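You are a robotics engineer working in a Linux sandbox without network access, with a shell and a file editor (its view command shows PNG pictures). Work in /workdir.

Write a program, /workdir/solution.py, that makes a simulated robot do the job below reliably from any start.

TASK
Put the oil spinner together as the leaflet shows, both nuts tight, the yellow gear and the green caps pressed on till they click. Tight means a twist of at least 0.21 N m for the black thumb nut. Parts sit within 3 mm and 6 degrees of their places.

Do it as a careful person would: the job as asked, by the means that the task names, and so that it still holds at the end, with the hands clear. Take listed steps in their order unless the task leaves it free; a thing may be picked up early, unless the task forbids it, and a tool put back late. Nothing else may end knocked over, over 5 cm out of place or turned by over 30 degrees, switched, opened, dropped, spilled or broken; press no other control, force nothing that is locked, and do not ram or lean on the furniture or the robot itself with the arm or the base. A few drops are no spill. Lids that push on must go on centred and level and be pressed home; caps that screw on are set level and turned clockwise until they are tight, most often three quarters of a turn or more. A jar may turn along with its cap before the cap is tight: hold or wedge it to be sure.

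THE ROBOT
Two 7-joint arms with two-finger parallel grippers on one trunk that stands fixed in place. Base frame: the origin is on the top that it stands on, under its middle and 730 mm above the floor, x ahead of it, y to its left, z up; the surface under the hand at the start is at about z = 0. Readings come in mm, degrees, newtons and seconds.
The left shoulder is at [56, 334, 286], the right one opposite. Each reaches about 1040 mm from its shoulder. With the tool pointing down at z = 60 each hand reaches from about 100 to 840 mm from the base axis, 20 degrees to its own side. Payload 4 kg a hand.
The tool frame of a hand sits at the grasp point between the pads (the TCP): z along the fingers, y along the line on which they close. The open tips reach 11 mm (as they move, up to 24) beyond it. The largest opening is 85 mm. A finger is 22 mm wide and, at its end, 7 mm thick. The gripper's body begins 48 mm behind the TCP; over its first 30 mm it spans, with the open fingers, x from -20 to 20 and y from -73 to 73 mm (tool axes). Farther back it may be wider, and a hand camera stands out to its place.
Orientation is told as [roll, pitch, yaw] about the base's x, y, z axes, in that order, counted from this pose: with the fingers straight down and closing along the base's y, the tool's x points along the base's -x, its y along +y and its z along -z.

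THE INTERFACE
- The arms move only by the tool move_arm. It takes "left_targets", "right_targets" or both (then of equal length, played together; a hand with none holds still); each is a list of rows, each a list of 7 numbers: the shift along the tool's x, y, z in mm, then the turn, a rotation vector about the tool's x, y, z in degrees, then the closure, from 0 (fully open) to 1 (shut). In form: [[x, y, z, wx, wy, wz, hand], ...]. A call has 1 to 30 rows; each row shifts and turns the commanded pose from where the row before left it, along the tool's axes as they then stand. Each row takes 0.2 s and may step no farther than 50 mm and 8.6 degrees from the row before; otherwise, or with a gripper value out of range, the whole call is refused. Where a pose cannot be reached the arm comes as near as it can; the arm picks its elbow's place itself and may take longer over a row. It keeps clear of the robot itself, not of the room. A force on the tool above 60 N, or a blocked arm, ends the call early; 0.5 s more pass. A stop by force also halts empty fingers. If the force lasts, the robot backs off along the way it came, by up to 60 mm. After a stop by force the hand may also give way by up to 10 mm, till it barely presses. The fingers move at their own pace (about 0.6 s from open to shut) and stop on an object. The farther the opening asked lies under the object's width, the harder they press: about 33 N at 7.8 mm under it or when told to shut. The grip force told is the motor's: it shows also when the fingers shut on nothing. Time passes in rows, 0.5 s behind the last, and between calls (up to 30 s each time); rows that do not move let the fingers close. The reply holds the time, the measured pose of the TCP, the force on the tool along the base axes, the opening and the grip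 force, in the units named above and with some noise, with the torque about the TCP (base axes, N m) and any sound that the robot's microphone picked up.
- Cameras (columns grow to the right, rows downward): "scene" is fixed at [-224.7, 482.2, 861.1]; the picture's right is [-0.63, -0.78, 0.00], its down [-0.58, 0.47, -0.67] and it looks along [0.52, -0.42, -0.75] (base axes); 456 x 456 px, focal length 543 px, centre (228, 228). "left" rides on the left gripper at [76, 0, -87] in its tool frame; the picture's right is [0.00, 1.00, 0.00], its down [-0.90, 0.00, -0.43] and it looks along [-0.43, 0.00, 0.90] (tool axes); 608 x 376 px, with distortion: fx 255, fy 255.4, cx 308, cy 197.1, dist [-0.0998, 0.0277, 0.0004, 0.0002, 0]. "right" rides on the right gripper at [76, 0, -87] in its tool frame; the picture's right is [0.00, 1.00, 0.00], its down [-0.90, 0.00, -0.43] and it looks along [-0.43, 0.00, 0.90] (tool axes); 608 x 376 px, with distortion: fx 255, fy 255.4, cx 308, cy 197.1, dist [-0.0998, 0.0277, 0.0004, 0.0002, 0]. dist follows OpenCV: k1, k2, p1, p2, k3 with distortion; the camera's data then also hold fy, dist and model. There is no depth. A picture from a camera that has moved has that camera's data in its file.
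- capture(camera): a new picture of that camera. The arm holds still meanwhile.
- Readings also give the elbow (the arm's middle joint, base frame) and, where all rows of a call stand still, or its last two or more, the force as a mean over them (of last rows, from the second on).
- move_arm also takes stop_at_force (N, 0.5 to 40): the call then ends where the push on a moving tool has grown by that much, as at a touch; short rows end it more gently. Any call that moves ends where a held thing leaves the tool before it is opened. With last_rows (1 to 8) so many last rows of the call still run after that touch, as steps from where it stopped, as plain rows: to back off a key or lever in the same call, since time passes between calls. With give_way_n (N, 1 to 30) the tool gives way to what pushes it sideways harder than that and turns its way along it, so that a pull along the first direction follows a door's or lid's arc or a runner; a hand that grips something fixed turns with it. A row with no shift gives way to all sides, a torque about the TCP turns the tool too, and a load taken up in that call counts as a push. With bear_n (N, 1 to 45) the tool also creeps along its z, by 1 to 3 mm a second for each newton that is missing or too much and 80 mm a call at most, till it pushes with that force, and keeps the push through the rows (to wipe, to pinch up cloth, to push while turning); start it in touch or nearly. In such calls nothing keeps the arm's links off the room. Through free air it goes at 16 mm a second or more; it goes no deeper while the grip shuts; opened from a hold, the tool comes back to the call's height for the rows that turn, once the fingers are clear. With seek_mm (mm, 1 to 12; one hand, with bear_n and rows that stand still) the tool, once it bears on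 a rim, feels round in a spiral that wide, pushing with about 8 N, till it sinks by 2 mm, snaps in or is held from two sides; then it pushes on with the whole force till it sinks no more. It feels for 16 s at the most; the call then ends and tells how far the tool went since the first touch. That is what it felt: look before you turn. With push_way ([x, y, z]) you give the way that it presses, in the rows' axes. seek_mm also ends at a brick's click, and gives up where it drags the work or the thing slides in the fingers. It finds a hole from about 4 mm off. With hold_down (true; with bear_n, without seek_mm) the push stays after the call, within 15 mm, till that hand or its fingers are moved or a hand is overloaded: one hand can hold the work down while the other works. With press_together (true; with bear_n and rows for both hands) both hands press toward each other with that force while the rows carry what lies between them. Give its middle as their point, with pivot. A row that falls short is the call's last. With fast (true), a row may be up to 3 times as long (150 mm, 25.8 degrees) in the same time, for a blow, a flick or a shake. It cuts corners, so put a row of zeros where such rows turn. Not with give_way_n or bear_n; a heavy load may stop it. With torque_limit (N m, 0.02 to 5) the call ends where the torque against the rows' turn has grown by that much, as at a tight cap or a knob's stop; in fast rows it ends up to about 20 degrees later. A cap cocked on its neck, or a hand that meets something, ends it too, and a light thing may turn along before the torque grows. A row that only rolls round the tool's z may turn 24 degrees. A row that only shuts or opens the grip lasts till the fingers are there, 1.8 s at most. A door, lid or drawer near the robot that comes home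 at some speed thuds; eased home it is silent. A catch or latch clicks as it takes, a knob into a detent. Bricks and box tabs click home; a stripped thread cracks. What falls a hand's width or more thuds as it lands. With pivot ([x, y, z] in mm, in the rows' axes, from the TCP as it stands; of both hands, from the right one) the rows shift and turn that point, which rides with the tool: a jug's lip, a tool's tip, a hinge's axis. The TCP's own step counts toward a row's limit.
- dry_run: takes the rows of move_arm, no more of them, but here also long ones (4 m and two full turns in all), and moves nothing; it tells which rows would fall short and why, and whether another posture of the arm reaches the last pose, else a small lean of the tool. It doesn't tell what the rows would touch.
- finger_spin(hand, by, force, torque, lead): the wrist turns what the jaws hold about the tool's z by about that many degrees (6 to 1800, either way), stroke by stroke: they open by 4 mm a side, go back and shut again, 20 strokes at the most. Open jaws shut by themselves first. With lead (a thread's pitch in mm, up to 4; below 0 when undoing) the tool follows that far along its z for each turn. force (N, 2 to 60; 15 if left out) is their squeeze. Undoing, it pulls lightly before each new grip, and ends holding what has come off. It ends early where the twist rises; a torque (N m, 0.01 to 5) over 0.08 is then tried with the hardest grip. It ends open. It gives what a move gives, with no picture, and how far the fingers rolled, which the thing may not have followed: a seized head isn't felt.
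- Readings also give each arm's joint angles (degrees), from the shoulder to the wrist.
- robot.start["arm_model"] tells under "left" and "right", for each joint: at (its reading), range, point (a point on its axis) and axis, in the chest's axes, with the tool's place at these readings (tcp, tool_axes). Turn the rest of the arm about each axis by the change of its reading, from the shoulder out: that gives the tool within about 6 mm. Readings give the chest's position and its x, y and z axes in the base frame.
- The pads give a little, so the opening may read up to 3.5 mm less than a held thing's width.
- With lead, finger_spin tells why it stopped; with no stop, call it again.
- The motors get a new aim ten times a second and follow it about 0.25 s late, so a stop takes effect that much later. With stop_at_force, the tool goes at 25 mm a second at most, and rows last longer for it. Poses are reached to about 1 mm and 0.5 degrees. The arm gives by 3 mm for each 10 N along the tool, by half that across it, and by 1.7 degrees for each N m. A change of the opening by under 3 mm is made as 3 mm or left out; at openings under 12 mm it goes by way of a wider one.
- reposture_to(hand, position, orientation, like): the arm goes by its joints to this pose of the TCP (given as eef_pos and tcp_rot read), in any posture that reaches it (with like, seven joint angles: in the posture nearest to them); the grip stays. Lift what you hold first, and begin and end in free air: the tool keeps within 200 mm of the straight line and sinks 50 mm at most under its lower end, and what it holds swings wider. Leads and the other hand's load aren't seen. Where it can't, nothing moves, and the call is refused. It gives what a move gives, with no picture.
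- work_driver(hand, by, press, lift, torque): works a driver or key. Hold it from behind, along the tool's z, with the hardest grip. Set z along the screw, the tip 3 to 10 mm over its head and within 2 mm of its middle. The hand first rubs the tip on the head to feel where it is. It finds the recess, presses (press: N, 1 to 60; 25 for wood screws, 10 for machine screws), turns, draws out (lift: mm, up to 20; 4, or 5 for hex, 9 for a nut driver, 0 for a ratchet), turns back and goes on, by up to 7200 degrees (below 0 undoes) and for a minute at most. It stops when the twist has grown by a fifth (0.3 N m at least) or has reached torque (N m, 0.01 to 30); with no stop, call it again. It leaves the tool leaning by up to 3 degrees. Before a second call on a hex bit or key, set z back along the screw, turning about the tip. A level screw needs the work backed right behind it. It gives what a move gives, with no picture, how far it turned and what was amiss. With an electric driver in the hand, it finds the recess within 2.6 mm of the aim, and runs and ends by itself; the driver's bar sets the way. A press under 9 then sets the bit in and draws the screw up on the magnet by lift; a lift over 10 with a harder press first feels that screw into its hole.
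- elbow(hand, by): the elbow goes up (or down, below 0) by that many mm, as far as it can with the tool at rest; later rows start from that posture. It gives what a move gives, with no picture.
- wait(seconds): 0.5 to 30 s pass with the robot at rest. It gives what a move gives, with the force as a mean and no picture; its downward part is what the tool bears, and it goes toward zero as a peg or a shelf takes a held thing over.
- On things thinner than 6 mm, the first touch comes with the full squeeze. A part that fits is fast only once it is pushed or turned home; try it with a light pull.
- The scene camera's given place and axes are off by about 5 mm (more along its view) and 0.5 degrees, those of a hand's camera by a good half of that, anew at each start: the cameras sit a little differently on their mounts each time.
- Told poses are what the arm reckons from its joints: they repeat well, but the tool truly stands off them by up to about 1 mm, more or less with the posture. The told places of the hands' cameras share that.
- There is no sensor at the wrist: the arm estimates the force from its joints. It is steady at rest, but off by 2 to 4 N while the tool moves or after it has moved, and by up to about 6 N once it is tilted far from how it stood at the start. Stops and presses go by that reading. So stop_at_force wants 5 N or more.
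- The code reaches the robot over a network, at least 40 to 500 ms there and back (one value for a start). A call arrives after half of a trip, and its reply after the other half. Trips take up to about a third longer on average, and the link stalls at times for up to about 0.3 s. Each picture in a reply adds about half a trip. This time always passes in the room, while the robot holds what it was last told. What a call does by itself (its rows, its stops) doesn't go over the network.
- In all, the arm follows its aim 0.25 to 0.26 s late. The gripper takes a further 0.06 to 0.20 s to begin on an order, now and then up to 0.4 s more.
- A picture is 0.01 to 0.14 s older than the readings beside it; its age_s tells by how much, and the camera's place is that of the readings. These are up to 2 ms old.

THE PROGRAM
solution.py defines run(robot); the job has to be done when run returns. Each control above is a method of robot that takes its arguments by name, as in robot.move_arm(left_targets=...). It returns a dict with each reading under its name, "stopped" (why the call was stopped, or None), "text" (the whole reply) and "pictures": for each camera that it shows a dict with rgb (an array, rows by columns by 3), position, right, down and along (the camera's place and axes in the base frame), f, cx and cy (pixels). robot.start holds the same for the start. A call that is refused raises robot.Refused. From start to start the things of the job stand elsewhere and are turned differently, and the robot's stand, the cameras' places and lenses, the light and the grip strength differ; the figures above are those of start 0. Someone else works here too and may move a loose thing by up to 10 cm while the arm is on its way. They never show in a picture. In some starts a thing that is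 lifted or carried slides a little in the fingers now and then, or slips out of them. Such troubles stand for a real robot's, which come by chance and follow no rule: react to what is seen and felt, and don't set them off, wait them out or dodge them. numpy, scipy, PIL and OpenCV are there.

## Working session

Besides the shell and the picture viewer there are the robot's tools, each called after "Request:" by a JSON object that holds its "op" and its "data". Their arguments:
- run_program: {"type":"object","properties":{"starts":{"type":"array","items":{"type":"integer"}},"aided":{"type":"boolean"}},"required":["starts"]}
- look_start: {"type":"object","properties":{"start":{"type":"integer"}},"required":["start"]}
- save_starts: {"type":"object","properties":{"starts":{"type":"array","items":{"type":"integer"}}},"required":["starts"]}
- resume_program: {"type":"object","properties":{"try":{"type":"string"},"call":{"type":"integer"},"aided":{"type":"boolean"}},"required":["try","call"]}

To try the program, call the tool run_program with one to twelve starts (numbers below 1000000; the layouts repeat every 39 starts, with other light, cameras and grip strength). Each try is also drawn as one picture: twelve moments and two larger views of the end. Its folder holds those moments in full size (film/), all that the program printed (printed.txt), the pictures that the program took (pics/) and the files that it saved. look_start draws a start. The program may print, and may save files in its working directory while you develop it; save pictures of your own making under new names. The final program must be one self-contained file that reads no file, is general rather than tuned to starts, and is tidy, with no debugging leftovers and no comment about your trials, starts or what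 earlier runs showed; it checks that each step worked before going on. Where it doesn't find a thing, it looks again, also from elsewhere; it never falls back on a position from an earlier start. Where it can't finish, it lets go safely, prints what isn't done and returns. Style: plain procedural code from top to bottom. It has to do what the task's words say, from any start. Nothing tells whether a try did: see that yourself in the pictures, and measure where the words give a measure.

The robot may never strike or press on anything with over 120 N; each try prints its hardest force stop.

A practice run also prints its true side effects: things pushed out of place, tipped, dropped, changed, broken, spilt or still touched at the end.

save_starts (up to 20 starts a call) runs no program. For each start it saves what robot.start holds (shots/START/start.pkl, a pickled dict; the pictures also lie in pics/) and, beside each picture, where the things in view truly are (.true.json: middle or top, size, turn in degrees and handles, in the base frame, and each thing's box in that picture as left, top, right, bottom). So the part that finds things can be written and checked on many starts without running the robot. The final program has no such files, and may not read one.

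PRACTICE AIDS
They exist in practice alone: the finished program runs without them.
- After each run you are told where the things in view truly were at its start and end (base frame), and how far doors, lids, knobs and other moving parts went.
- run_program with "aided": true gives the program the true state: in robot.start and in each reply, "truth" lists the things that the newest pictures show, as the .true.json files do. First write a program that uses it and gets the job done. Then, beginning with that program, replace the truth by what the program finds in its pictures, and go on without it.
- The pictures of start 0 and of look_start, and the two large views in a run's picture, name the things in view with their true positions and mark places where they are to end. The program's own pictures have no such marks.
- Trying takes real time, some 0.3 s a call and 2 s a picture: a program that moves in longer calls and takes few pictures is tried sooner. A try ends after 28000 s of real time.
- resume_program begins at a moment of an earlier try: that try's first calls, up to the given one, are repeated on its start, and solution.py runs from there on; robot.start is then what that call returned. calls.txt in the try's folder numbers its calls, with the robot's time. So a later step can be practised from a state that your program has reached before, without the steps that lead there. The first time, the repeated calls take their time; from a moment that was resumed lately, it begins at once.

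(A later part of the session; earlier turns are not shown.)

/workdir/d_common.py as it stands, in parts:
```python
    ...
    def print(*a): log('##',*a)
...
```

View /workdir/v/last_a.png

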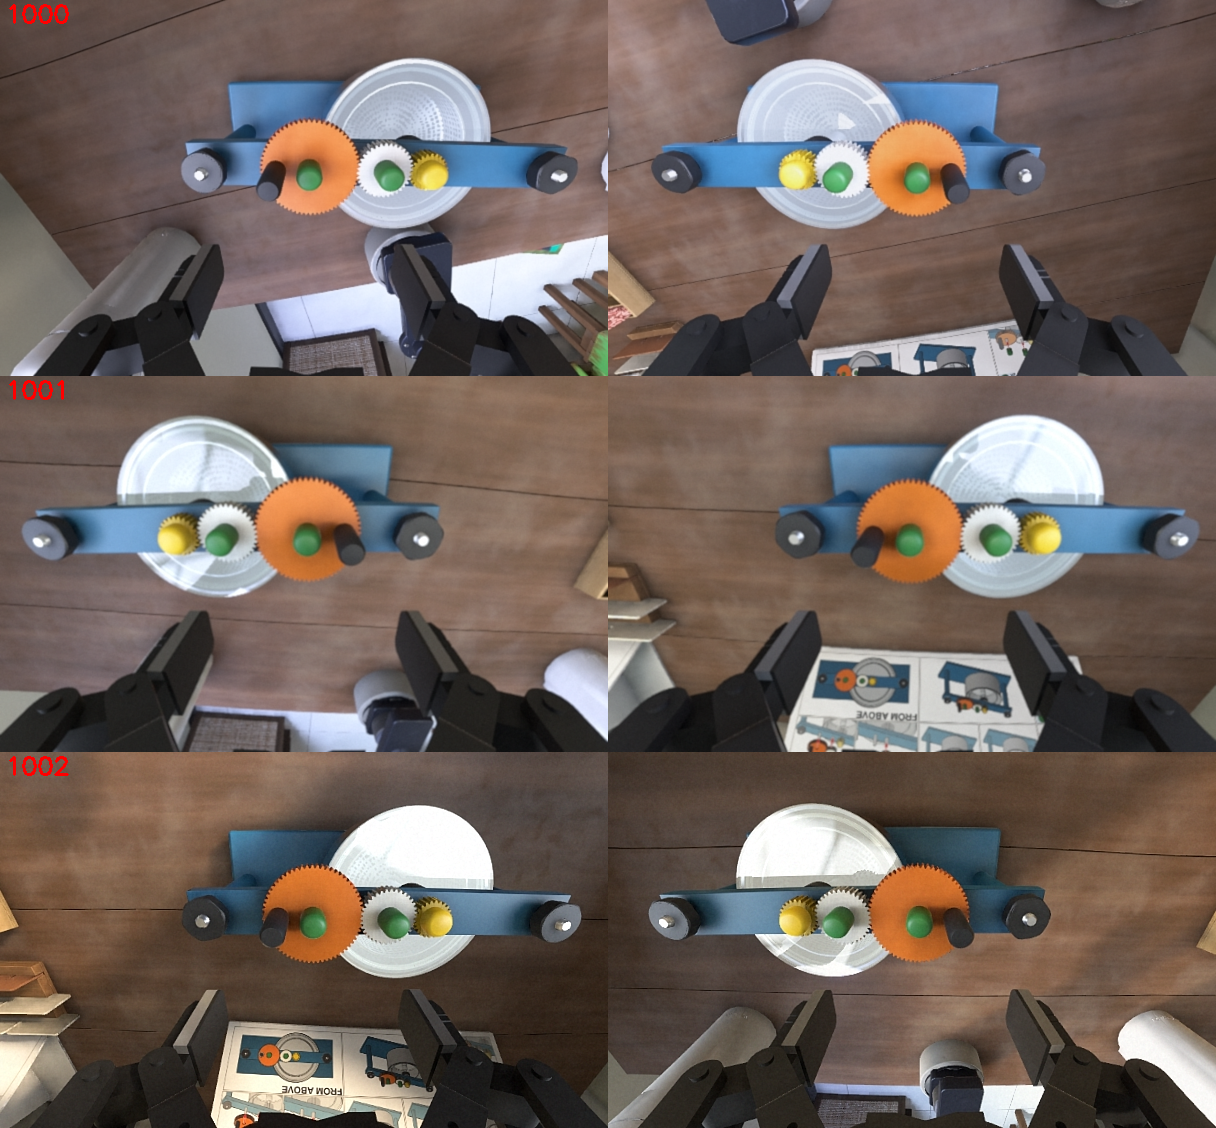

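View /workdir/v/last_b.png

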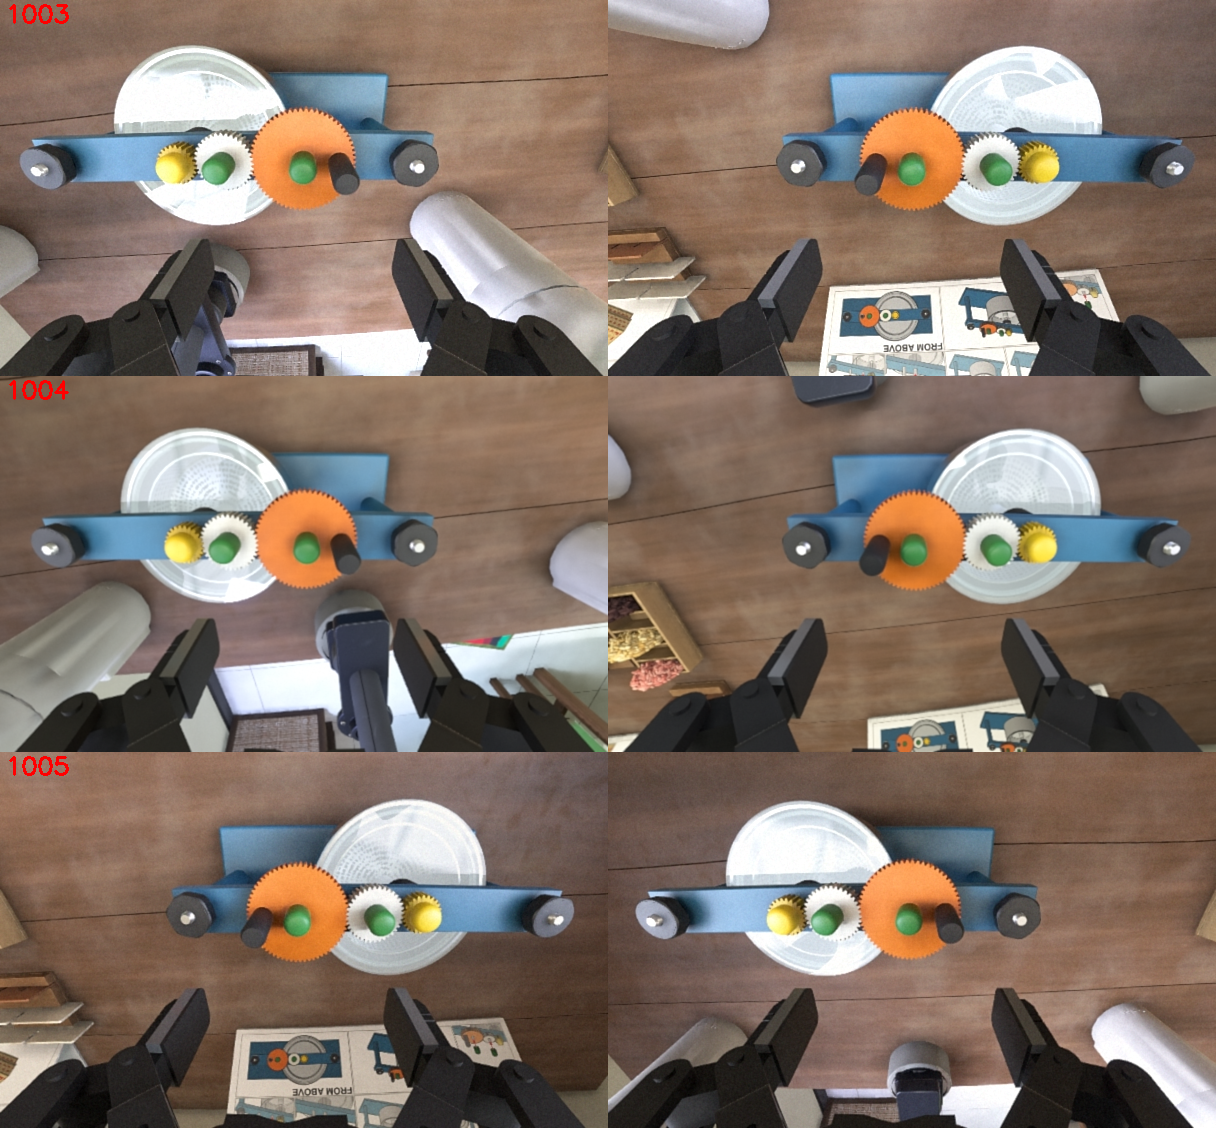

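Request:
{"op": "run_program", "data": {"starts": [1006,1007,1008,1009,1010,1011]}}

```text
start 1006: the program ran to its end; ended at 2027 s after 957 calls; force stops 0; side effects: none; picture: runs/050_start1006/film.png
truly, at the start (base frame, mm): spinner base middle [291.0, 162.0, 77.0], turned -86.0 degrees; red rubber pad middle [68.0, -142.0, 5.0], turned 47.0 degrees; steel tub middle [231.0, 428.0, 37.0], turned 128.0 degrees; brass bush middle [287.0, -56.0, 5.0], turned 122.0 degrees; sieve basket middle [529.0, 459.0, 50.0], turned -175.0 degrees; clear lid middle [371.0, -183.0, 13.0], turned -71.0 degrees; blue gear bridge middle [406.0, 112.0, 19.0], turned -94.0 degrees; white gear middle [196.0, -112.0, 6.0], turned 146.0 degrees; orange crank wheel middle [155.0, 97.0, 23.0], turned 43.0 degrees; small yellow gear middle [365.0, -59.0, 12.0], turned -123.0 degrees; black thumb nut middle [413.0, 326.0, 8.0], turned 7.0 degrees; black thumb nut middle [466.0, 349.0, 8.0], turned -49.0 degrees; green axle cap middle [460.0, 190.0, 9.0], turned -110.0 degrees; green axle cap middle [468.0, 25.0, 9.0], turned 60.0 degrees; leaflet middle [634.0, 110.0, 133.0], turned -90.0 degrees; short brown divider middle [432.0, -380.0, 27.0], turned -90.0 degrees
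truly, at the end (base frame, mm): spinner base middle [291.0, 162.0, 77.0], turned -86.0 degrees; steel tub middle [288.0, 190.0, 61.0], turned 0.0 degrees; sieve basket middle [290.0, 191.0, 100.0], turned 143.0 degrees; clear lid middle [290.0, 191.0, 105.0], turned -37.0 degrees; blue gear bridge middle [291.0, 162.0, 141.0], turned -86.0 degrees; white gear middle [291.0, 161.0, 140.0], turned 135.0 degrees; orange crank wheel middle [295.0, 112.0, 157.0], turned -86.0 degrees; small yellow gear middle [290.0, 191.0, 147.0], turned -147.0 degrees; black thumb nut middle [283.0, 282.0, 142.0], turned -29.0 degrees; black thumb nut middle [300.0, 41.0, 142.0], turned -161.0 degrees; green axle cap middle [291.0, 161.0, 156.0], turned -174.0 degrees; green axle cap middle [295.0, 111.0, 156.0], turned -71.0 degrees
green cap: the green cap is not where it was
green cap: the green cap has shifted in the fingers
The oil spinner is together.

start 1007: the program ran to its end; ended at 1799 s after 772 calls; force stops 0; side effects: none; picture: runs/050_start1007/film.png
truly, at the start (base frame, mm): spinner base middle [145.0, 620.0, 77.0], turned -18.0 degrees; red rubber pad middle [237.0, 476.0, 5.0], turned 81.0 degrees; steel tub middle [196.0, 868.0, 37.0], turned -117.0 degrees; brass bush middle [353.0, 119.0, 5.0], turned -13.0 degrees; sieve basket middle [400.0, 813.0, 50.0], turned 168.0 degrees; clear lid middle [439.0, 256.0, 13.0], turned -91.0 degrees; blue gear bridge middle [330.0, 511.0, 19.0], turned -89.0 degrees; white gear middle [392.0, 456.0, 6.0], turned 101.0 degrees; orange crank wheel middle [192.0, 204.0, 23.0], turned -23.0 degrees; small yellow gear middle [336.0, 260.0, 12.0], turned -75.0 degrees; black thumb nut middle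 [465.0, 647.0, 8.0], turned -11.0 degrees; black thumb nut middle [470.0, 459.0, 8.0], turned -71.0 degrees; green axle cap middle [486.0, 514.0, 9.0], turned 124.0 degrees; green axle cap middle [489.0, 566.0, 9.0], turned 67.0 degrees; pink fried cracker middle [346.0, 20.0, 38.0], turned -90.0 degrees; yellow fried cracker middle [290.0, 20.0, 38.0], turned -90.0 degrees
truly, at the end (base frame, mm): spinner base middle [145.0, 619.0, 77.0], turned -18.0 degrees; steel tub middle [118.0, 629.0, 61.0], turned -90.0 degrees; sieve basket middle [118.0, 628.0, 100.0], turned 179.0 degrees; clear lid middle [118.0, 628.0, 105.0], turned -5.0 degrees; blue gear bridge middle [145.0, 619.0, 141.0], turned -18.0 degrees; white gear middle [147.0, 618.0, 140.0], turned -120.0 degrees; orange crank wheel middle [194.0, 603.0, 157.0], turned -18.0 degrees; small yellow gear middle [118.0, 628.0, 147.0], turned -109.0 degrees; black thumb nut middle [30.0, 657.0, 142.0], turned -95.0 degrees; black thumb nut middle [260.0, 582.0, 142.0], turned -88.0 degrees; green axle cap middle [194.0, 603.0, 156.0], turned -44.0 degrees; green axle cap middle [146.0, 619.0, 156.0], turned 38.0 degrees
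yellow gear: the left hand did not arrive (stopped in row 5 (left hand): the held thing left the tool; the commanded pose is now the measured one)
crank wheel: the left hand did not arrive (stopped in row 5 (left hand): the held thing left the tool; the commanded pose is now the measured one)
The oil spinner is together.

start 1008: the program ran to its end; ended at 1540 s after 695 calls; force stops 0; side effects: none; picture: runs/050_start1008/film.png
truly, at the start (base frame, mm): spinner base middle [296.0, -4.0, 77.0], turned -93.0 degrees; red rubber pad middle [180.0, -50.0, 5.0], turned -136.0 degrees; steel tub middle [239.0, 380.0, 37.0], turned 26.0 degrees; brass bush middle [219.0, -322.0, 5.0], turned 105.0 degrees; sieve basket middle [453.0, 365.0, 50.0], turned -65.0 degrees; clear lid middle [434.0, -251.0, 13.0], turned -99.0 degrees; blue gear bridge middle [418.0, 105.0, 19.0], turned -88.0 degrees; white gear middle [61.0, -208.0, 6.0], turned -28.0 degrees; orange crank wheel middle [320.0, -385.0, 23.0], turned 174.0 degrees; small yellow gear middle [46.0, -80.0, 12.0], turned 58.0 degrees; black thumb nut middle [359.0, 223.0, 8.0], turned -113.0 degrees; black thumb nut middle [185.0, 71.0, 8.0], turned -63.0 degrees; green axle cap middle [506.0, -31.0, 9.0], turned 170.0 degrees; green axle cap middle [499.0, 138.0, 9.0], turned 157.0 degrees; leaflet middle [634.0, 10.0, 133.0], turned -90.0 degrees; long cream divider middle [470.0, -480.0, 27.0], turned -90.0 degrees
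truly, at the end (base frame, mm): spinner base middle [296.0, -4.0, 77.0], turned -93.0 degrees; steel tub middle [298.0, 25.0, 61.0], turned 36.0 degrees; sieve basket middle [298.0, 26.0, 100.0], turned -114.0 degrees; clear lid middle [298.0, 25.0, 105.0], turned -86.0 degrees; blue gear bridge middle [297.0, -4.0, 141.0], turned -93.0 degrees; white gear middle [297.0, -5.0, 140.0], turned -166.0 degrees; orange crank wheel middle [294.0, -55.0, 157.0], turned -92.0 degrees; small yellow gear middle [298.0, 26.0, 147.0], turned 40.0 degrees; black thumb nut middle [290.0, -124.0, 142.0], turned 172.0 degrees; black thumb nut middle [302.0, 117.0, 142.0], turned 41.0 degrees; green axle cap middle [297.0, -5.0, 156.0], turned 53.0 degrees; green axle cap middle [294.0, -55.0, 156.0], turned 56.0 degrees
The oil spinner is together.

start 1009: the program ran to its end; ended at 1534 s after 736 calls; force stops 0; side effects: none; picture: runs/050_start1009/film.png
truly, at the start (base frame, mm): spinner base middle [304.0, -14.0, 77.0], turned 86.0 degrees; red rubber pad middle [167.0, 95.0, 5.0], turned 128.0 degrees; steel tub middle [244.0, 347.0, 37.0], turned 57.0 degrees; brass bush middle [502.0, -91.0, 5.0], turned -9.0 degrees; sieve basket middle [464.0, 345.0, 50.0], turned -22.0 degrees; clear lid middle [329.0, -299.0, 13.0], turned -62.0 degrees; blue gear bridge middle [405.0, 11.0, 19.0], turned -90.0 degrees; white gear middle [121.0, -55.0, 6.0], turned 0.0 degrees; orange crank wheel middle [76.0, -167.0, 23.0], turned -19.0 degrees; small yellow gear middle [474.0, 34.0, 12.0], turned 27.0 degrees; black thumb nut middle [353.0, 172.0, 8.0], turned 30.0 degrees; black thumb nut middle [478.0, 208.0, 8.0], turned -144.0 degrees;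 green axle cap middle [171.0, -118.0, 9.0], turned -110.0 degrees; green axle cap middle [458.0, -90.0, 9.0], turned 47.0 degrees; leaflet middle [634.0, 10.0, 133.0], turned -90.0 degrees; long cream divider middle [508.0, -480.0, 27.0], turned -90.0 degrees
truly, at the end (base frame, mm): spinner base middle [304.0, -14.0, 77.0], turned 86.0 degrees; steel tub middle [302.0, -43.0, 61.0], turned 38.0 degrees; sieve basket middle [302.0, -43.0, 100.0], turned -84.0 degrees; clear lid middle [302.0, -43.0, 105.0], turned -66.0 degrees; blue gear bridge middle [304.0, -13.0, 141.0], turned 86.0 degrees; white gear middle [304.0, -12.0, 140.0], turned 26.0 degrees; orange crank wheel middle [307.0, 37.0, 157.0], turned 87.0 degrees; small yellow gear middle [302.0, -43.0, 147.0], turned -65.0 degrees; black thumb nut middle [312.0, 107.0, 142.0], turned 27.0 degrees; black thumb nut middle [296.0, -134.0, 142.0], turned 78.0 degrees; green axle cap middle [304.0, -12.0, 156.0], turned -90.0 degrees; green axle cap middle [307.0, 38.0, 156.0], turned 123.0 degrees
The oil spinner is together.

start 1010: the program ran to its end; ended at 1503 s after 648 calls; force stops 0; side effects: none; picture: runs/050_start1010/film.png
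truly, at the start (base frame, mm): spinner base middle [226.0, 16.0, 77.0], turned 2.0 degrees; red rubber pad middle [58.0, -184.0, 5.0], turned -56.0 degrees; steel tub middle [235.0, 296.0, 37.0], turned -113.0 degrees; brass bush middle [96.0, -93.0, 5.0], turned -160.0 degrees; sieve basket middle [435.0, 351.0, 50.0], turned -10.0 degrees; clear lid middle [433.0, -203.0, 13.0], turned -98.0 degrees; blue gear bridge middle [451.0, 43.0, 19.0], turned -86.0 degrees; white gear middle [292.0, -281.0, 6.0], turned 118.0 degrees; orange crank wheel middle [249.0, -154.0, 23.0], turned -76.0 degrees; small yellow gear middle [285.0, -355.0, 12.0], turned 174.0 degrees; black thumb nut middle [217.0, 149.0, 8.0], turned -73.0 degrees; black thumb nut middle [445.0, 238.0, 8.0], turned -180.0 degrees; green axle cap middle [349.0, 172.0, 9.0], turned 42.0 degrees; green axle cap middle [326.0, -98.0, 9.0], turned 166.0 degrees; leaflet middle [630.0, 32.0, 133.0], turned -91.0 degrees; long cream divider middle [470.0, -480.0, 27.0], turned -90.0 degrees
truly, at the end (base frame, mm): spinner base middle [226.0, 16.0, 77.0], turned 2.0 degrees; steel tub middle [196.0, 15.0, 61.0], turned -126.0 degrees; sieve basket middle [197.0, 15.0, 100.0], turned -86.0 degrees; clear lid middle [197.0, 15.0, 105.0], turned -104.0 degrees; blue gear bridge middle [226.0, 15.0, 141.0], turned 2.0 degrees; white gear middle [228.0, 15.0, 140.0], turned -165.0 degrees; orange crank wheel middle [278.0, 17.0, 157.0], turned 1.0 degrees; small yellow gear middle [197.0, 15.0, 147.0], turned -144.0 degrees; black thumb nut middle [105.0, 12.0, 142.0], turned -145.0 degrees; black thumb nut middle [347.0, 19.0, 142.0], turned 133.0 degrees; green axle cap middle [277.0, 17.0, 156.0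], turned 70.0 degrees; green axle cap middle [227.0, 15.0, 156.0], turned -147.0 degrees
The oil spinner is together.

start 1011: the program ran to its end; ended at 1700 s after 736 calls; force stops 0; side effects: none; picture: runs/050_start1011/film.png
truly, at the start (base frame, mm): spinner base middle [305.0, 101.0, 77.0], turned -91.0 degrees; red rubber pad middle [160.0, 226.0, 5.0], turned -64.0 degrees; steel tub middle [211.0, 488.0, 37.0], turned 17.0 degrees; brass bush middle [445.0, -41.0, 5.0], turned -89.0 degrees; sieve basket middle [525.0, 454.0, 50.0], turned 157.0 degrees; clear lid middle [472.0, -207.0, 13.0], turned -3.0 degrees; blue gear bridge middle [420.0, 127.0, 19.0], turned -92.0 degrees; white gear middle [175.0, 11.0, 6.0], turned 58.0 degrees; orange crank wheel middle [289.0, -125.0, 23.0], turned -138.0 degrees; small yellow gear middle [283.0, -292.0, 12.0], turned 104.0 degrees; black thumb nut middle [170.0, 307.0, 8.0], turned 179.0 degrees; black thumb nut middle [483.0, 142.0, 8.0], turned 57.0 degrees; green axle cap middle [425.0, 336.0, 9.0], turned 117.0 degrees; green axle cap middle [364.0, -69.0, 9.0], turned -159.0 degrees; leaflet middle [634.0, 110.0, 133.0], turned -90.0 degrees; pink fried cracker middle [346.0, -380.0, 38.0], turned -90.0 degrees
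truly, at the end (base frame, mm): spinner base middle [305.0, 101.0, 77.0], turned -91.0 degrees; steel tub middle [305.0, 130.0, 61.0], turned -119.0 degrees; sieve basket middle [306.0, 130.0, 100.0], turned 89.0 degrees; clear lid middle [306.0, 129.0, 105.0], turned 20.0 degrees; blue gear bridge middle [306.0, 100.0, 141.0], turned -91.0 degrees; white gear middle [306.0, 99.0, 140.0], turned 42.0 degrees; orange crank wheel middle [305.0, 49.0, 157.0], turned -92.0 degrees; small yellow gear middle [306.0, 130.0, 147.0], turned -48.0 degrees; black thumb nut middle [308.0, 222.0, 142.0], turned -103.0 degrees; black thumb nut middle [302.0, -20.0, 142.0], turned -105.0 degrees; green axle cap middle [306.0, 99.0, 156.0], turned 36.0 degrees; green axle cap middle [305.0, 49.0, 155.0], turned -168.0 degrees
thumb nut: the thumb nut is not home
The oil spinner is together.
```

```bash
cd /workdir; cp solution.py final_1.py; grep -n finger_spin runs/050_start1011/calls.txt; echo; for d in runs/049* runs/050*; do echo $d $(grep -c finger_spin $d/calls.txt); done; echo; tail -130 runs/049_start1005/calls.txt | awk '{printf "%s:%s:%s  ", $1,$2,substr($4,1,3)}'; echo; cat x7.py; cat d_common.py | head -80
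```

```text
458:458 924.4 s finger_spin
459:459 996.8 s finger_spin
460:460 1048.3 s finger_spin
495:495 1167.1 s finger_spin
496:496 1228.0 s finger_spin
497:497 1282.8 s finger_spin
522:522 1337.9 s finger_spin

runs/049_start1000 6
runs/049_start1001 6
runs/049_start1002 6
runs/049_start1003 6
runs/049_start1004 6
runs/049_start1005 6
runs/050_start1006 6
runs/050_start1007 6
runs/050_start1008 6
runs/050_start1009 6
runs/050_start1010 6
runs/050_start1011 7

644:1352.7:mov  645:1355.3:mov  646:1356.0:mov  647:1356.8:mov  648:1357.5:mov  649:1358.3:mov  650:1359.0:mov  651:1359.8:mov  652:1360.5:mov  653:1361.3:mov  654:1362.5:mov  655:1363.6:mov  656:1363.7:cap  657:1370.5:mov  658:1370.6:cap  659:1371.5:mov  660:1372.2:mov  661:1373.0:mov  662:1373.7:mov  663:1379.4:mov  664:1380.4:mov  665:1381.5:mov  666:1383.9:mov  667:1384.9:mov  668:1384.9:cap  669:1387.8:mov  670:1390.8:mov  671:1391.6:elb  672:1392.4:mov  673:1393.1:mov  674:1393.2:cap  675:1396.0:mov  676:1396.7:mov  677:1396.8:cap  678:1398.0:mov  679:1398.7:mov  680:1399.5:mov  681:1402.0:mov  682:1402.8:mov  683:1403.5:mov  684:1404.3:mov  685:1405.1:mov  686:1405.8:mov  687:1406.6:mov  688:1407.3:mov  689:1408.1:mov  690:1409.2:mov  691:1410.4:mov  692:1410.4:cap  693:1415.1:mov  694:1416.4:mov  695:1416.5:cap  696:1417.3:mov  697:1418.1:mov  698:1418.8:mov  699:1419.6:mov  700:1423.6:mov  701:1427.3:mov  702:1428.7:mov  703:1429.8:mov  704:1430.6:mov  705:1433.0:mov  706:1434.2:mov  707:1434.2:cap  708:1437.1:mov  709:1440.0:mov  710:1440.8:mov  711:1441.5:mov  712:1441.6:cap  713:1445.2:mov  714:1446.0:mov  715:1446.0:cap  716:1447.2:mov  717:1448.0:mov  718:1448.7:mov  719:1449.5:mov  720:1450.2:mov  721:1452.8:mov  722:1453.5:mov  723:1454.3:mov  724:1455.0:mov  725:1455.8:mov  726:1456.6:mov  727:1457.3:mov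  728:1458.1:mov  729:1458.8:mov  730:1459.8:mov  731:1461.1:mov  732:1461.2:cap  733:1466.0:mov  734:1466.1:cap  735:1467.1:mov  736:1467.8:mov  737:1468.6:mov  738:1469.3:mov  739:1472.1:mov  740:1474.1:mov  741:1478.1:mov  742:1479.5:mov  743:1480.6:mov  744:1483.4:mov  745:1484.3:elb  746:1485.6:mov  747:1485.7:cap  748:1488.5:mov  749:1491.5:mov  750:1492.2:mov  751:1493.0:mov  752:1493.0:cap  753:1495.2:mov  754:1498.2:mov  755:1498.9:mov  756:1499.7:mov  757:1500.5:mov  758:1501.2:mov  759:1502.0:mov  760:1508.5:mov  761:1514.0:mov  762:1515.1:mov  763:1518.1:mov  764:1518.9:mov  765:1520.5:mov  766:1520.5:cap  767:1523.4:mov  768:1526.3:mov  769:1527.1:mov  770:1527.8:mov  771:1527.9:cap  772:1531.1:mov  773:1535.1:rep  
def run(robot):
    # resume from an earlier try: restores the program's state from that try's last shot
    d_hook(); d_hook2(); things.clear(); d_init(robot)
    import glob
    S=pickle.load(open(glob.glob('/workdir/runs/'+RES[0])[0]+'/shots.pkl','rb'))
    st=pickle.load(open('/workdir/shots/%d/start.pkl'%(int(RES[0].split('start')[1])%39),'rb'))
    state['robot']=type('R',(),dict(start=st)); read_arms(); state['robot']=robot
    V=[]
    for s in S:
        if s['tag']=='views_from' and not s['things']:
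            state['reading']=s['r']; V.append(make_view(s['hand'],s['pic']))
            if len(V)>1: map_clutter(V)
    things[:]=next(x for x in S if len(x['things'])>=14)['things']; map_clutter(V); del V
    s=[x for x in S if x['n']<=RES[1]][-1]; things[:]=s['things']
    for t in things:
        if t['step']: t['step']=next(x for x in STEPS if x==t['step'])
    for h in HANDS:
        state[h]['mount']=s['mounts'][h]; state[h]['calibrated']=bool(s['mounts'][h].any()); state[h]['parked']=robot.start[h+'_eef_pos'][2]>600
    state['reading']=robot.start; state['mapped']=True; del S
    left=[x for x in STEPS if not any(t['step'] is x for t in things)]
    t=next(t for t in things if t['kind']==left[0]['kind'] and not t['step'])
    t.update(lost=True,pose=level_pose(*robot.start[s['hand']+'_eef_pos'][:2],0,yaw_of(t['pose'])))
    try:
        recover(left[0])
        while left and work_on(left[0]): left.pop(0)
        withdraw((left or STEPS)[0]); print('LEFT',len(left))
    except Exception as e:
        import traceback; log('CRASH',traceback.format_exc()[-900:])
    finally: d_dump()


# ---- dev only
import pickle, time, builtins
AB={'spinner base':'base','red rubber pad':'pad','steel tub':'tub','brass bush':'bush','sieve basket':'basket','clear lid':'lid','blue gear bridge':'bridge','white gear':'white','orange crank wheel':'crank','small yellow gear':'yellow','black thumb nut':'nut','green axle cap':'cap','leaflet':'leaf'}
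SHOTS=[]; DEV=dict(log=None,n=0)
def d_init(robot):
    state.update(robot=robot, reading=robot.start, held=None, clutter=np.zeros(MAP_SIZE,np.float32), table=np.zeros(MAP_SIZE,bool), whim=0.0, shunned=[], heard='', dice=np.random.default_rng(0))
    state['inspected by']=None; state['big things']=np.zeros(MAP_SIZE,np.float32); read_arms()
def d_truth(tr):
    for t in tr:
        k=AB.get(t['name'])
        if k in SHAPES:
            p=level_pose(t['centre'][0],t['centre'][1],t['foot_top_z'][0],t['yaw'])
            if not any(x['kind']==k and (COUNT[k]==1 or apart(x['pose'],p)<5) for x in things): things.append(dict(kind=k,pose=p,step=None,lost=False,fast=False))
        elif k=='leaf': state['leaf']=t['centre']
def d_stub(lx,ly):
    X,Y=np.meshgrid(MAP_LOW[0]+CELL*np.arange(MAP_SIZE[0]),MAP_LOW[1]+CELL*np.arange(MAP_SIZE[1]),indexing='ij')
    dx=lx-634; room=(X>-110+dx)&(X<745+dx)&(Y<ly+510)&(Y>ly-1190)
    ob=(X>lx-112)&(abs(Y-ly)<215)|(Y<ly-440)&(X>200+dx)
    inside=cv2.distanceTransform((ob|~room).astype(np.uint8),cv2.DIST_L2,5)*CELL
    state['clutter']=np.select([~room,inside>0],[WALL,np.minimum(60+1.8*inside,270)]).astype(np.float32); state['table']=(inside==0)&~under_robot()
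def log(*a):
    if DEV['log']: builtins.print(*a,file=DEV['log'],flush=True)
def d_hook():
    global command, look, print
    DEV['log']=open('log.txt','w'); _command=command; _look=look
    def print(*a): log('##',*a)
    def command(name,**k):
        import sys
        r=_command(name,**k); DEV['n']+=1; DEV['last']=r
        h=k.get('hand') or ('left' if 'left_targets' in k else 'right')
        f=sys._getframe(1); st=[]
        while f and len(st)<4: st.append(f.f_code.co_name); f=f.f_back
        st=[s for s in st if s not in('send_rows','look','_look')]
        if name!='capture':
            extra=[l for l in r['text'].split('\n') if not l.startswith(('t:','left_','right_','chest')) and 'joints allow' not in l]
            if (extra and st[0]!='raise_elbow') or st[0] not in('follow','raise_elbow','reposture') and not(st[0]=='set_fingers' and r[h+'_grasp_force']<3 and not state['held']):
                log(DEV['n'],'t%.0f'%r['t'],'/'.join(st[:2]),h[0],r[h+'_eef_pos'],'F',r[h+'_force'],'op',r[h+'_opening'],r[h+'_grasp_force'],('z=%.1f'%held_pose(h)[2,3] if state['held'] else ''),[e.replace('the force on the tool changed by as much as was asked; the commanded pose now lies on the row\'s line, as far along as the tool got','FORCE')[:200] for e in extra] or '')
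        return r
    def look(cam):
        import sys
        v=_look(cam); r=DEV['last']; tag=sys._getframe(1).f_code.co_name
        SHOTS.append(dict(tag=tag,n=DEV['n'],hand=cam,pic=r['pictures'][cam],r={k:x for k,x in state['reading'].items() if k not in('pictures','text','arm_model','truth')},truth=r.get('truth'),things=pickle.loads(pickle.dumps(things)),held=state['held'] and state['held']['kind'],mounts={h:state[h]['mount'].copy() for h in HANDS}))
        if state['held'] and r.get('truth'):
            k=state['held']['kind']; p=held_pose(cam)
            c=[t for t in r['truth'] if AB.get(t['name'])==k]
            if c:
                t=min(c,key=lambda t:np.hypot(*(t['centre'][:2]-p[:2,3])))
                log('     true-believed',k,((np.array([*t['centre'][:2],t['foot_top_z'][0]])-p[:3,3])@tool(cam)[:3,:3]).round(1),'tilt',t['tilt'])
        return v
def d_dump(): pickle.dump(SHOTS,open('shots.pkl','wb'))

def d_hook2():
    global on_peg, check_hold, inspect, refine_fit, do_step, colour_at, take, matches, how_it_lies, set_down
    _sh,_ch,_in,_rf,_ds,_ca,_tk,_bm,_hl,_sd=on_peg,check_hold,inspect,refine_fit,do_step,colour_at,take,matches,how_it_lies,set_down
    def refine_fit(views,group,*a,**k):
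        _rf(views,group,*a,**k); DEV['fit'].append((group[0]['pose'].copy(),group[0]['support']))
    def colour_at(*a):
        DEV['col']=_ca(*a); return DEV['col']
    def tr(kind,pose):
        c=[t for s in SHOTS[-25:] for t in (s['truth'] or []) if AB.get(t['name'])==kind]
        if COUNT[kind]==2: c=sorted(c[::-1][:8 if len(SHOTS)>45 else None],key=lambda t:np.hypot(*(t['centre'][:2]-pose[:2,3])))[:1]
        return [(t['centre'][:2],t['foot_top_z'][0],t['yaw'],t['tilt']) for t in c[-1:]]
    def on_peg(views,thing,step):
        DEV['fit']=[]; DEV['col']=-1; ok=_sh(views,thing,step)
        log('   HOME',thing['kind'],ok,thing['pose'][2,3].round(1),[(round(s,2),(p[:3,3]-seat_pose(step)[:3,3]).round(1).tolist()) for p,s in DEV['fit']],'col %.2f'%DEV['col'],tr(thing['kind'],thing['pose'])); return ok
    def check_hold(hand,view):
        p0=held_pose(hand); DEV['fit']=[]; DEV['col']=-1; R=tool(hand)[:3,:3]
        try: _ch(hand,view)
        finally: log('     seen-believed',[(round(s,2),((p[:3,3]-p0[:3,3])@R).round(1).tolist()) for p,s in DEV['fit']],'used',((held_pose(hand)[:3,3]-p0[:3,3])@R).round(1),'col %.2f'%DEV['col'])
    def inspect(hand,x):
        v=_in(hand,x); log('   INSPECT',hand,[(t['pose'][:2,3].round(1).tolist(),round(yaw_of(t['pose']),2),round(t['support'],2)) for t in things if t['kind']=='base' or t['kind']=='bridge' and t['step']]); return v
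    def matches(views,kind,places):
        m=_bm(views,kind,places); s,p=(m+[(0,np.eye(4))])[0]
        log('LOCATE',kind,'%.2f'%s,p[:3,3].round().tolist(),round(yaw_of(p)),tr(kind,p),[round(float(x[0]),2) for x in m[1:3]]); return m
    def how_it_lies(views,kind,pose):
        b=_hl(views,kind,pose); DEV['col']=-1; has_its_colour(views,b)
        log('## LIES',kind,len(views),'lean %.0f sup %.2f ev %.0f col %.2f'%(lean_of(b['pose']),b['support'],b['evidence'],DEV['col']),b['pose'][:3,3].round().tolist(),tr(kind,b['pose'])); return b
    def set_down(hand,pose): log('PUT',pose[:3,3].round().tolist(),'lean %.0f'%lean_of(pose)); _sd(hand,pose)
```

```bash
cd /workdir; cat > solution.py <<'E'
def run(robot):
    print([l for l in robot.start["text"].splitlines() if not l.startswith(("chest","t:")) and "joint" not in l[:14] and "elbow" not in l[:14]])
E
sed -n 490,530p runs/050_start1011/calls.txt | awk '{printf "%s:%s:%s  ", $1,$2,substr($4,1,3)}'
```

```text
490:1092.3:mov  491:1093.3:mov  492:1094.3:mov  493:1095.3:mov  494:1099.1:mov  495:1167.1:fin  496:1228.0:fin  497:1282.8:fin  498:1284.3:mov  499:1285.7:mov  500:1287.1:mov  501:1290.8:rep  502:1293.8:mov  503:1295.3:mov  504:1296.4:elb  505:1297.8:mov  506:1298.1:cap  507:1301.3:mov  508:1303.2:elb  509:1306.2:mov  510:1308.5:elb  511:1309.5:mov  512:1310.5:mov  513:1310.8:cap  514:1312.9:mov  515:1316.1:mov  516:1317.7:mov  517:1318.7:mov  518:1319.7:mov  519:1320.7:mov  520:1321.7:mov  521:1325.9:mov  522:1337.9:fin  523:1338.9:mov  524:1340.3:mov  525:1343.0:mov  526:1344.7:elb  527:1346.5:mov  528:1346.9:cap  529:1350.1:mov  530:1353.1:mov  
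```

Request:
{"op": "resume_program", "data": {"try": "050_start1011", "call": 497}}

```text
start 1011: the program ran to its end; ended at 1283 s after 0 calls; force stops 0; side effects: none; picture: runs/051_start1011/film.png
truly, at the start (base frame, mm): spinner base middle [305.0, 101.0, 77.0], turned -91.0 degrees; red rubber pad middle [160.0, 226.0, 5.0], turned -64.0 degrees; steel tub middle [211.0, 488.0, 37.0], turned 17.0 degrees; brass bush middle [445.0, -41.0, 5.0], turned -89.0 degrees; sieve basket middle [525.0, 454.0, 50.0], turned 157.0 degrees; clear lid middle [472.0, -207.0, 13.0], turned -3.0 degrees; blue gear bridge middle [420.0, 127.0, 19.0], turned -92.0 degrees; white gear middle [175.0, 11.0, 6.0], turned 58.0 degrees; orange crank wheel middle [289.0, -125.0, 23.0], turned -138.0 degrees; small yellow gear middle [283.0, -292.0, 12.0], turned 104.0 degrees; black thumb nut middle [170.0, 307.0, 8.0], turned 179.0 degrees; black thumb nut middle [483.0, 142.0, 8.0], turned 57.0 degrees; green axle cap middle [425.0, 336.0, 9.0], turned 117.0 degrees; green axle cap middle [364.0, -69.0, 9.0], turned -159.0 degrees; leaflet middle [634.0, 110.0, 133.0], turned -90.0 degrees; pink fried cracker middle [346.0, -380.0, 38.0], turned -90.0 degrees
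truly, at the end (base frame, mm): spinner base middle [305.0, 101.0, 77.0], turned -91.0 degrees; steel tub middle [305.0, 130.0, 61.0], turned -119.0 degrees; brass bush middle [306.0, 130.0, 45.0], turned -136.0 degrees; sieve basket middle [306.0, 130.0, 100.0], turned 89.0 degrees; clear lid middle [305.0, 129.0, 105.0], turned 21.0 degrees; blue gear bridge middle [306.0, 100.0, 141.0], turned -91.0 degrees; white gear middle [175.0, 11.0, 6.0], turned 58.0 degrees; orange crank wheel middle [289.0, -125.0, 23.0], turned -138.0 degrees; black thumb nut middle [308.0, 222.0, 142.0], turned -103.0 degrees; black thumb nut middle [302.0, -20.0, 142.0], turned -90.0 degrees; green axle cap middle [425.0, 336.0, 9.0], turned 117.0 degrees; green axle cap middle [364.0, -69.0, 9.0], turned -159.0 degrees; leaflet middle [634.0, 110.0, 133.0], turned -90.0 degrees; yellow fried cracker middle [290.0, -380.0, 38.0], turned -90.0 degrees; pink fried cracker middle [346.0, -380.0, 38.0], turned -90.0 degrees; cooling stand middle [290.0, -380.0, 17.0], turned -90.0 degrees
['left_eef_pos: [526.5, 329.9, 968.0]', 'left_tcp_rot: [-87.3, -41.2, 88.2]', 'left_force: [1.1, -4.1, -1.9]', 'left_mean force: [1.1, -4.08, -1.92]', 'left_torque: [0.27, -0.43, 0.57]', 'left_opening: 85.3', 'left_grasp_force: 0.0', 'right_eef_pos: [301.4, -20.1, 162.7]', 'right_tcp_rot: [-0.3, 0.3, 67.7]', 'right_force: [-1.0, 2.3, 0.0]', 'right_mean force: [-1.01, 2.41, -0.02]', 'right_torque: [-0.21, -0.18, -0.06]', 'right_opening: 41.6', 'right_grasp_force: 0.1', 'fingers rolled: 515.0', 'strokes: 5', 'stopped: the twist at the wrist rose to the torque asked for']
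```

Request:
{"op": "resume_program", "data": {"try": "050_start1011", "call": 522}}

```text
start 1011: the program ran to its end; ended at 1338 s after 0 calls; force stops 0; side effects: none; picture: runs/052_start1011/film.png
truly, at the start (base frame, mm): spinner base middle [305.0, 101.0, 77.0], turned -91.0 degrees; red rubber pad middle [160.0, 226.0, 5.0], turned -64.0 degrees; steel tub middle [211.0, 488.0, 37.0], turned 17.0 degrees; brass bush middle [445.0, -41.0, 5.0], turned -89.0 degrees; sieve basket middle [525.0, 454.0, 50.0], turned 157.0 degrees; clear lid middle [472.0, -207.0, 13.0], turned -3.0 degrees; blue gear bridge middle [420.0, 127.0, 19.0], turned -92.0 degrees; white gear middle [175.0, 11.0, 6.0], turned 58.0 degrees; orange crank wheel middle [289.0, -125.0, 23.0], turned -138.0 degrees; small yellow gear middle [283.0, -292.0, 12.0], turned 104.0 degrees; black thumb nut middle [170.0, 307.0, 8.0], turned 179.0 degrees; black thumb nut middle [483.0, 142.0, 8.0], turned 57.0 degrees; green axle cap middle [425.0, 336.0, 9.0], turned 117.0 degrees; green axle cap middle [364.0, -69.0, 9.0], turned -159.0 degrees; leaflet middle [634.0, 110.0, 133.0], turned -90.0 degrees; pink fried cracker middle [346.0, -380.0, 38.0], turned -90.0 degrees
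truly, at the end (base frame, mm): spinner base middle [305.0, 101.0, 77.0], turned -91.0 degrees; steel tub middle [305.0, 130.0, 61.0], turned -119.0 degrees; sieve basket middle [306.0, 130.0, 100.0], turned 89.0 degrees; clear lid middle [305.0, 129.0, 105.0], turned 21.0 degrees; blue gear bridge middle [306.0, 100.0, 141.0], turned -91.0 degrees; white gear middle [175.0, 11.0, 6.0], turned 58.0 degrees; orange crank wheel middle [289.0, -125.0, 23.0], turned -138.0 degrees; small yellow gear middle [283.0, -292.0, 12.0], turned 104.0 degrees; black thumb nut middle [308.0, 222.0, 142.0], turned -103.0 degrees; black thumb nut middle [302.0, -20.0, 142.0], turned -105.0 degrees; green axle cap middle [425.0, 336.0, 9.0], turned 117.0 degrees; green axle cap middle [364.0, -69.0, 9.0], turned -159.0 degrees; leaflet middle [634.0, 110.0, 133.0], turned -90.0 degrees; yellow fried cracker middle [290.0, -380.0, 38.0], turned -90.0 degrees; pink fried cracker middle [346.0, -380.0, 38.0], turned -90.0 degrees; black fried cracker middle [234.0, -380.0, 38.0], turned -90.0 degrees
['left_eef_pos: [526.5, 329.9, 968.0]', 'left_tcp_rot: [-87.3, -41.2, 88.2]', 'left_force: [1.1, -3.7, -2.2]', 'left_mean force: [1.03, -3.65, -2.24]', 'left_torque: [0.28, -0.52, 0.49]', 'left_opening: 85.3', 'left_grasp_force: 0.0', 'right_eef_pos: [301.9, -19.6, 165.7]', 'right_tcp_rot: [0.5, 0.0, -128.7]', 'right_force: [-0.4, 1.9, -1.5]', 'right_mean force: [-0.36, 1.88, -1.45]', 'right_torque: [-0.11, -0.17, 0.08]', 'right_opening: 42.8', 'right_grasp_force: 0.1', 'fingers rolled: 1.0', 'strokes: 2', 'stopped: the twist at the wrist rose to the torque asked for']
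```

Request:
{"op": "resume_program", "data": {"try": "049_start1005", "call": 741}}

```text
start 1005: the program ran to its end; ended at 1478 s after 0 calls; force stops 0; side effects: sp cap0 is still touched; picture: runs/053_start1005/film.png
truly, at the start (base frame, mm): spinner base middle [306.0, 47.0, 77.0], turned -93.0 degrees; red rubber pad middle [149.0, -170.0, 5.0], turned 39.0 degrees; steel tub middle [226.0, 385.0, 37.0], turned -42.0 degrees; brass bush middle [463.0, -110.0, 5.0], turned -123.0 degrees; sieve basket middle [443.0, 402.0, 50.0], turned 128.0 degrees; clear lid middle [502.0, -245.0, 13.0], turned 0.0 degrees; blue gear bridge middle [405.0, 61.0, 19.0], turned -90.0 degrees; white gear middle [132.0, -13.0, 6.0], turned 88.0 degrees; orange crank wheel middle [310.0, -184.0, 23.0], turned -145.0 degrees; small yellow gear middle [489.0, -29.0, 12.0], turned -89.0 degrees; black thumb nut middle [483.0, 186.0, 8.0], turned 176.0 degrees; black thumb nut middle [452.0, 136.0, 8.0], turned -87.0 degrees; green axle cap middle [187.0, 13.0, 9.0], turned 54.0 degrees; green axle cap middle [473.0, 63.0, 9.0], turned 148.0 degrees; leaflet middle [626.0, 91.0, 133.0], turned -90.0 degrees; pink fried cracker middle [346.0, -430.0, 38.0], turned -90.0 degrees
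truly, at the end (base frame, mm): spinner base middle [306.0, 47.0, 77.0], turned -93.0 degrees; steel tub middle [307.0, 77.0, 61.0], turned -31.0 degrees; brass bush middle [308.0, 75.0, 45.0], turned -20.0 degrees; sieve basket middle [307.0, 76.0, 100.0], turned 65.0 degrees; clear lid middle [308.0, 76.0, 105.0], turned 42.0 degrees; blue gear bridge middle [307.0, 47.0, 141.0], turned -92.0 degrees; orange crank wheel middle [305.0, -4.0, 157.0], turned -92.0 degrees; small yellow gear middle [307.0, 76.0, 147.0], turned 179.0 degrees; black thumb nut middle [312.0, 168.0, 142.0], turned 21.0 degrees; black thumb nut middle [301.0, -74.0, 142.0], turned 134.0 degrees; green axle cap middle [307.0, 46.0, 156.0], turned -109.0 degrees; leaflet middle [626.0, 91.0, 133.0], turned -90.0 degrees; pink fried cracker middle [346.0, -430.0, 38.0], turned -90.0 degrees
['left_eef_pos: [305.0, -6.0, 175.7]', 'left_tcp_rot: [0.1, 0.0, 102.5]', 'left_force: [-4.9, 5.1, 10.1]', 'left_torque: [-0.25, 0.12, 0.2]', 'left_opening: 15.1', 'left_grasp_force: 25.2', 'right_eef_pos: [526.5, -329.7, 968.6]', 'right_tcp_rot: [81.5, 76.3, -98.5]', 'right_force: [-0.3, -0.5, -0.4]', 'right_torque: [-0.2, 0.11, -0.1]', 'right_opening: 46.4', 'right_grasp_force: 0.0']
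```

Request:
{"op": "resume_program", "data": {"try": "049_start1005", "call": 761}}

```text
start 1005: the program ran to its end; ended at 1514 s after 0 calls; force stops 0; side effects: sp cap0 is still touched; picture: runs/054_start1005/film.png
truly, at the start (base frame, mm): spinner base middle [306.0, 47.0, 77.0], turned -93.0 degrees; red rubber pad middle [149.0, -170.0, 5.0], turned 39.0 degrees; steel tub middle [226.0, 385.0, 37.0], turned -42.0 degrees; brass bush middle [463.0, -110.0, 5.0], turned -123.0 degrees; sieve basket middle [443.0, 402.0, 50.0], turned 128.0 degrees; clear lid middle [502.0, -245.0, 13.0], turned 0.0 degrees; blue gear bridge middle [405.0, 61.0, 19.0], turned -90.0 degrees; white gear middle [132.0, -13.0, 6.0], turned 88.0 degrees; orange crank wheel middle [310.0, -184.0, 23.0], turned -145.0 degrees; small yellow gear middle [489.0, -29.0, 12.0], turned -89.0 degrees; black thumb nut middle [483.0, 186.0, 8.0], turned 176.0 degrees; black thumb nut middle [452.0, 136.0, 8.0], turned -87.0 degrees; green axle cap middle [187.0, 13.0, 9.0], turned 54.0 degrees; green axle cap middle [473.0, 63.0, 9.0], turned 148.0 degrees; leaflet middle [626.0, 91.0, 133.0], turned -90.0 degrees; pink fried cracker middle [346.0, -430.0, 38.0], turned -90.0 degrees
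truly, at the end (base frame, mm): spinner base middle [306.0, 47.0, 77.0], turned -93.0 degrees; steel tub middle [307.0, 77.0, 61.0], turned -31.0 degrees; sieve basket middle [307.0, 76.0, 100.0], turned 65.0 degrees; clear lid middle [308.0, 76.0, 105.0], turned 42.0 degrees; blue gear bridge middle [307.0, 47.0, 141.0], turned -92.0 degrees; white gear middle [307.0, 45.0, 140.0], turned 161.0 degrees; orange crank wheel middle [305.0, -4.0, 157.0], turned -92.0 degrees; small yellow gear middle [307.0, 76.0, 147.0], turned 179.0 degrees; black thumb nut middle [301.0, -74.0, 142.0], turned 134.0 degrees; green axle cap middle [305.0, -4.0, 155.0], turned 120.0 degrees; green axle cap middle [307.0, 46.0, 156.0], turned -109.0 degrees; leaflet middle [626.0, 91.0, 133.0], turned -90.0 degrees
['left_eef_pos: [305.2, -5.8, 188.1]', 'left_tcp_rot: [0.1, 0.1, 87.3]', 'left_force: [-0.3, 1.5, 3.9]', 'left_torque: [-0.26, 0.36, 0.02]', 'left_opening: 0.0', 'left_grasp_force: 25.5', 'right_eef_pos: [526.6, -329.7, 968.5]', 'right_tcp_rot: [81.4, 76.3, -98.5]', 'right_force: [-0.6, -0.4, -0.1]', 'right_torque: [-0.16, 0.11, -0.18]', 'right_opening: 46.4', 'right_grasp_force: 0.0', 'heard: snap', "stopped in row 25 (left hand): the force on the tool changed by as much as was asked; the commanded pose now lies on the row's line, as far along as the tool got"]
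```

```bash
cd /workdir; cat > x9.py <<'E'
import numpy as np
def run(robot):
    s=robot.start
    h='left' if s['left_eef_pos'][2]<400 else 'right'
    p=np.array(s[h+'_eef_pos'][:2])
    def yaw():
        r=robot.capture(camera=h)
        c=[t for t in r['truth'] if 'nut' in t['name']]
        t=min(c,key=lambda t:np.hypot(*(np.array(t['centre'][:2])-p)))
        return t['yaw']
    print('yaw',yaw(),'j7',s[h+'_joint angles'][6], 'tz open',robot.wait(seconds=1)[h+'_torque'][2])
    r=robot.move_arm(**{h+'_targets':[[0,0,0,0,0,0,1]]}); r=robot.wait(seconds=1)
    print('shut',r[h+'_opening'],r[h+'_torque'][2],yaw())
    out=[]
    for i in range(14):
        r=robot.move_arm(**{h+'_targets':[[0,0,0,0,0,1.5,1]]}); t=r['text']; r=robot.wait(seconds=0.6)
        out.append((r[h+'_tcp_rot'][2],r[h+'_torque'][2],yaw(),*[l for l in t.splitlines() if 'heard' in l]))
        if abs(r[h+'_torque'][2])>0.55: break
    print(out)
    r=robot.move_arm(**{h+'_targets':[[0,0,0,0,0,0,0.4]]}); print('open',robot.wait(seconds=1)[h+'_torque'][2],yaw())
E
cp x9.py solution.py
```

```text
(no output)
```

Request:
{"op": "resume_program", "data": {"try": "050_start1011", "call": 497, "aided": true}}

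```text
start 1011: the program ran to its end; ended at 1310 s after 26 calls; force stops 0; side effects: none; picture: runs/055_start1011/film.png
truly, at the start (base frame, mm): spinner base middle [305.0, 101.0, 77.0], turned -91.0 degrees; red rubber pad middle [160.0, 226.0, 5.0], turned -64.0 degrees; steel tub middle [211.0, 488.0, 37.0], turned 17.0 degrees; brass bush middle [445.0, -41.0, 5.0], turned -89.0 degrees; sieve basket middle [525.0, 454.0, 50.0], turned 157.0 degrees; clear lid middle [472.0, -207.0, 13.0], turned -3.0 degrees; blue gear bridge middle [420.0, 127.0, 19.0], turned -92.0 degrees; white gear middle [175.0, 11.0, 6.0], turned 58.0 degrees; orange crank wheel middle [289.0, -125.0, 23.0], turned -138.0 degrees; small yellow gear middle [283.0, -292.0, 12.0], turned 104.0 degrees; black thumb nut middle [170.0, 307.0, 8.0], turned 179.0 degrees; black thumb nut middle [483.0, 142.0, 8.0], turned 57.0 degrees; green axle cap middle [425.0, 336.0, 9.0], turned 117.0 degrees; green axle cap middle [364.0, -69.0, 9.0], turned -159.0 degrees; leaflet middle [634.0, 110.0, 133.0], turned -90.0 degrees; pink fried cracker middle [346.0, -380.0, 38.0], turned -90.0 degrees
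truly, at the end (base frame, mm): spinner base middle [305.0, 101.0, 77.0], turned -91.0 degrees; steel tub middle [305.0, 130.0, 61.0], turned -119.0 degrees; sieve basket middle [306.0, 130.0, 100.0], turned 89.0 degrees; clear lid middle [305.0, 129.0, 105.0], turned 21.0 degrees; blue gear bridge middle [306.0, 100.0, 141.0], turned -91.0 degrees; white gear middle [175.0, 11.0, 6.0], turned 58.0 degrees; orange crank wheel middle [289.0, -125.0, 23.0], turned -138.0 degrees; black thumb nut middle [308.0, 222.0, 142.0], turned -103.0 degrees; black thumb nut middle [302.0, -20.0, 142.0], turned -97.0 degrees; green axle cap middle [425.0, 336.0, 9.0], turned 117.0 degrees; green axle cap middle [364.0, -69.0, 9.0], turned -159.0 degrees; leaflet middle [634.0, 110.0, 133.0], turned -90.0 degrees; yellow fried cracker middle [290.0, -380.0, 38.0], turned -90.0 degrees; pink fried cracker middle [346.0, -380.0, 38.0], turned -90.0 degrees; cooling stand middle [290.0, -380.0, 17.0], turned -90.0 degrees; short brown divider middle [432.0, -380.0, 27.0], turned -90.0 degrees
yaw -90.0 j7 -134.5 tz open -0.05
shut 27.5 0.1 -90.0
[(66.6, 0.41, -91.0), (65.2, 0.11, -92.0), (63.6, 0.07, -93.0), (62.3, 0.28, -94.0), (60.7, 0.13, -96.0), (59.2, 0.61, -97.0)]
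open 0.19 -97.0
```

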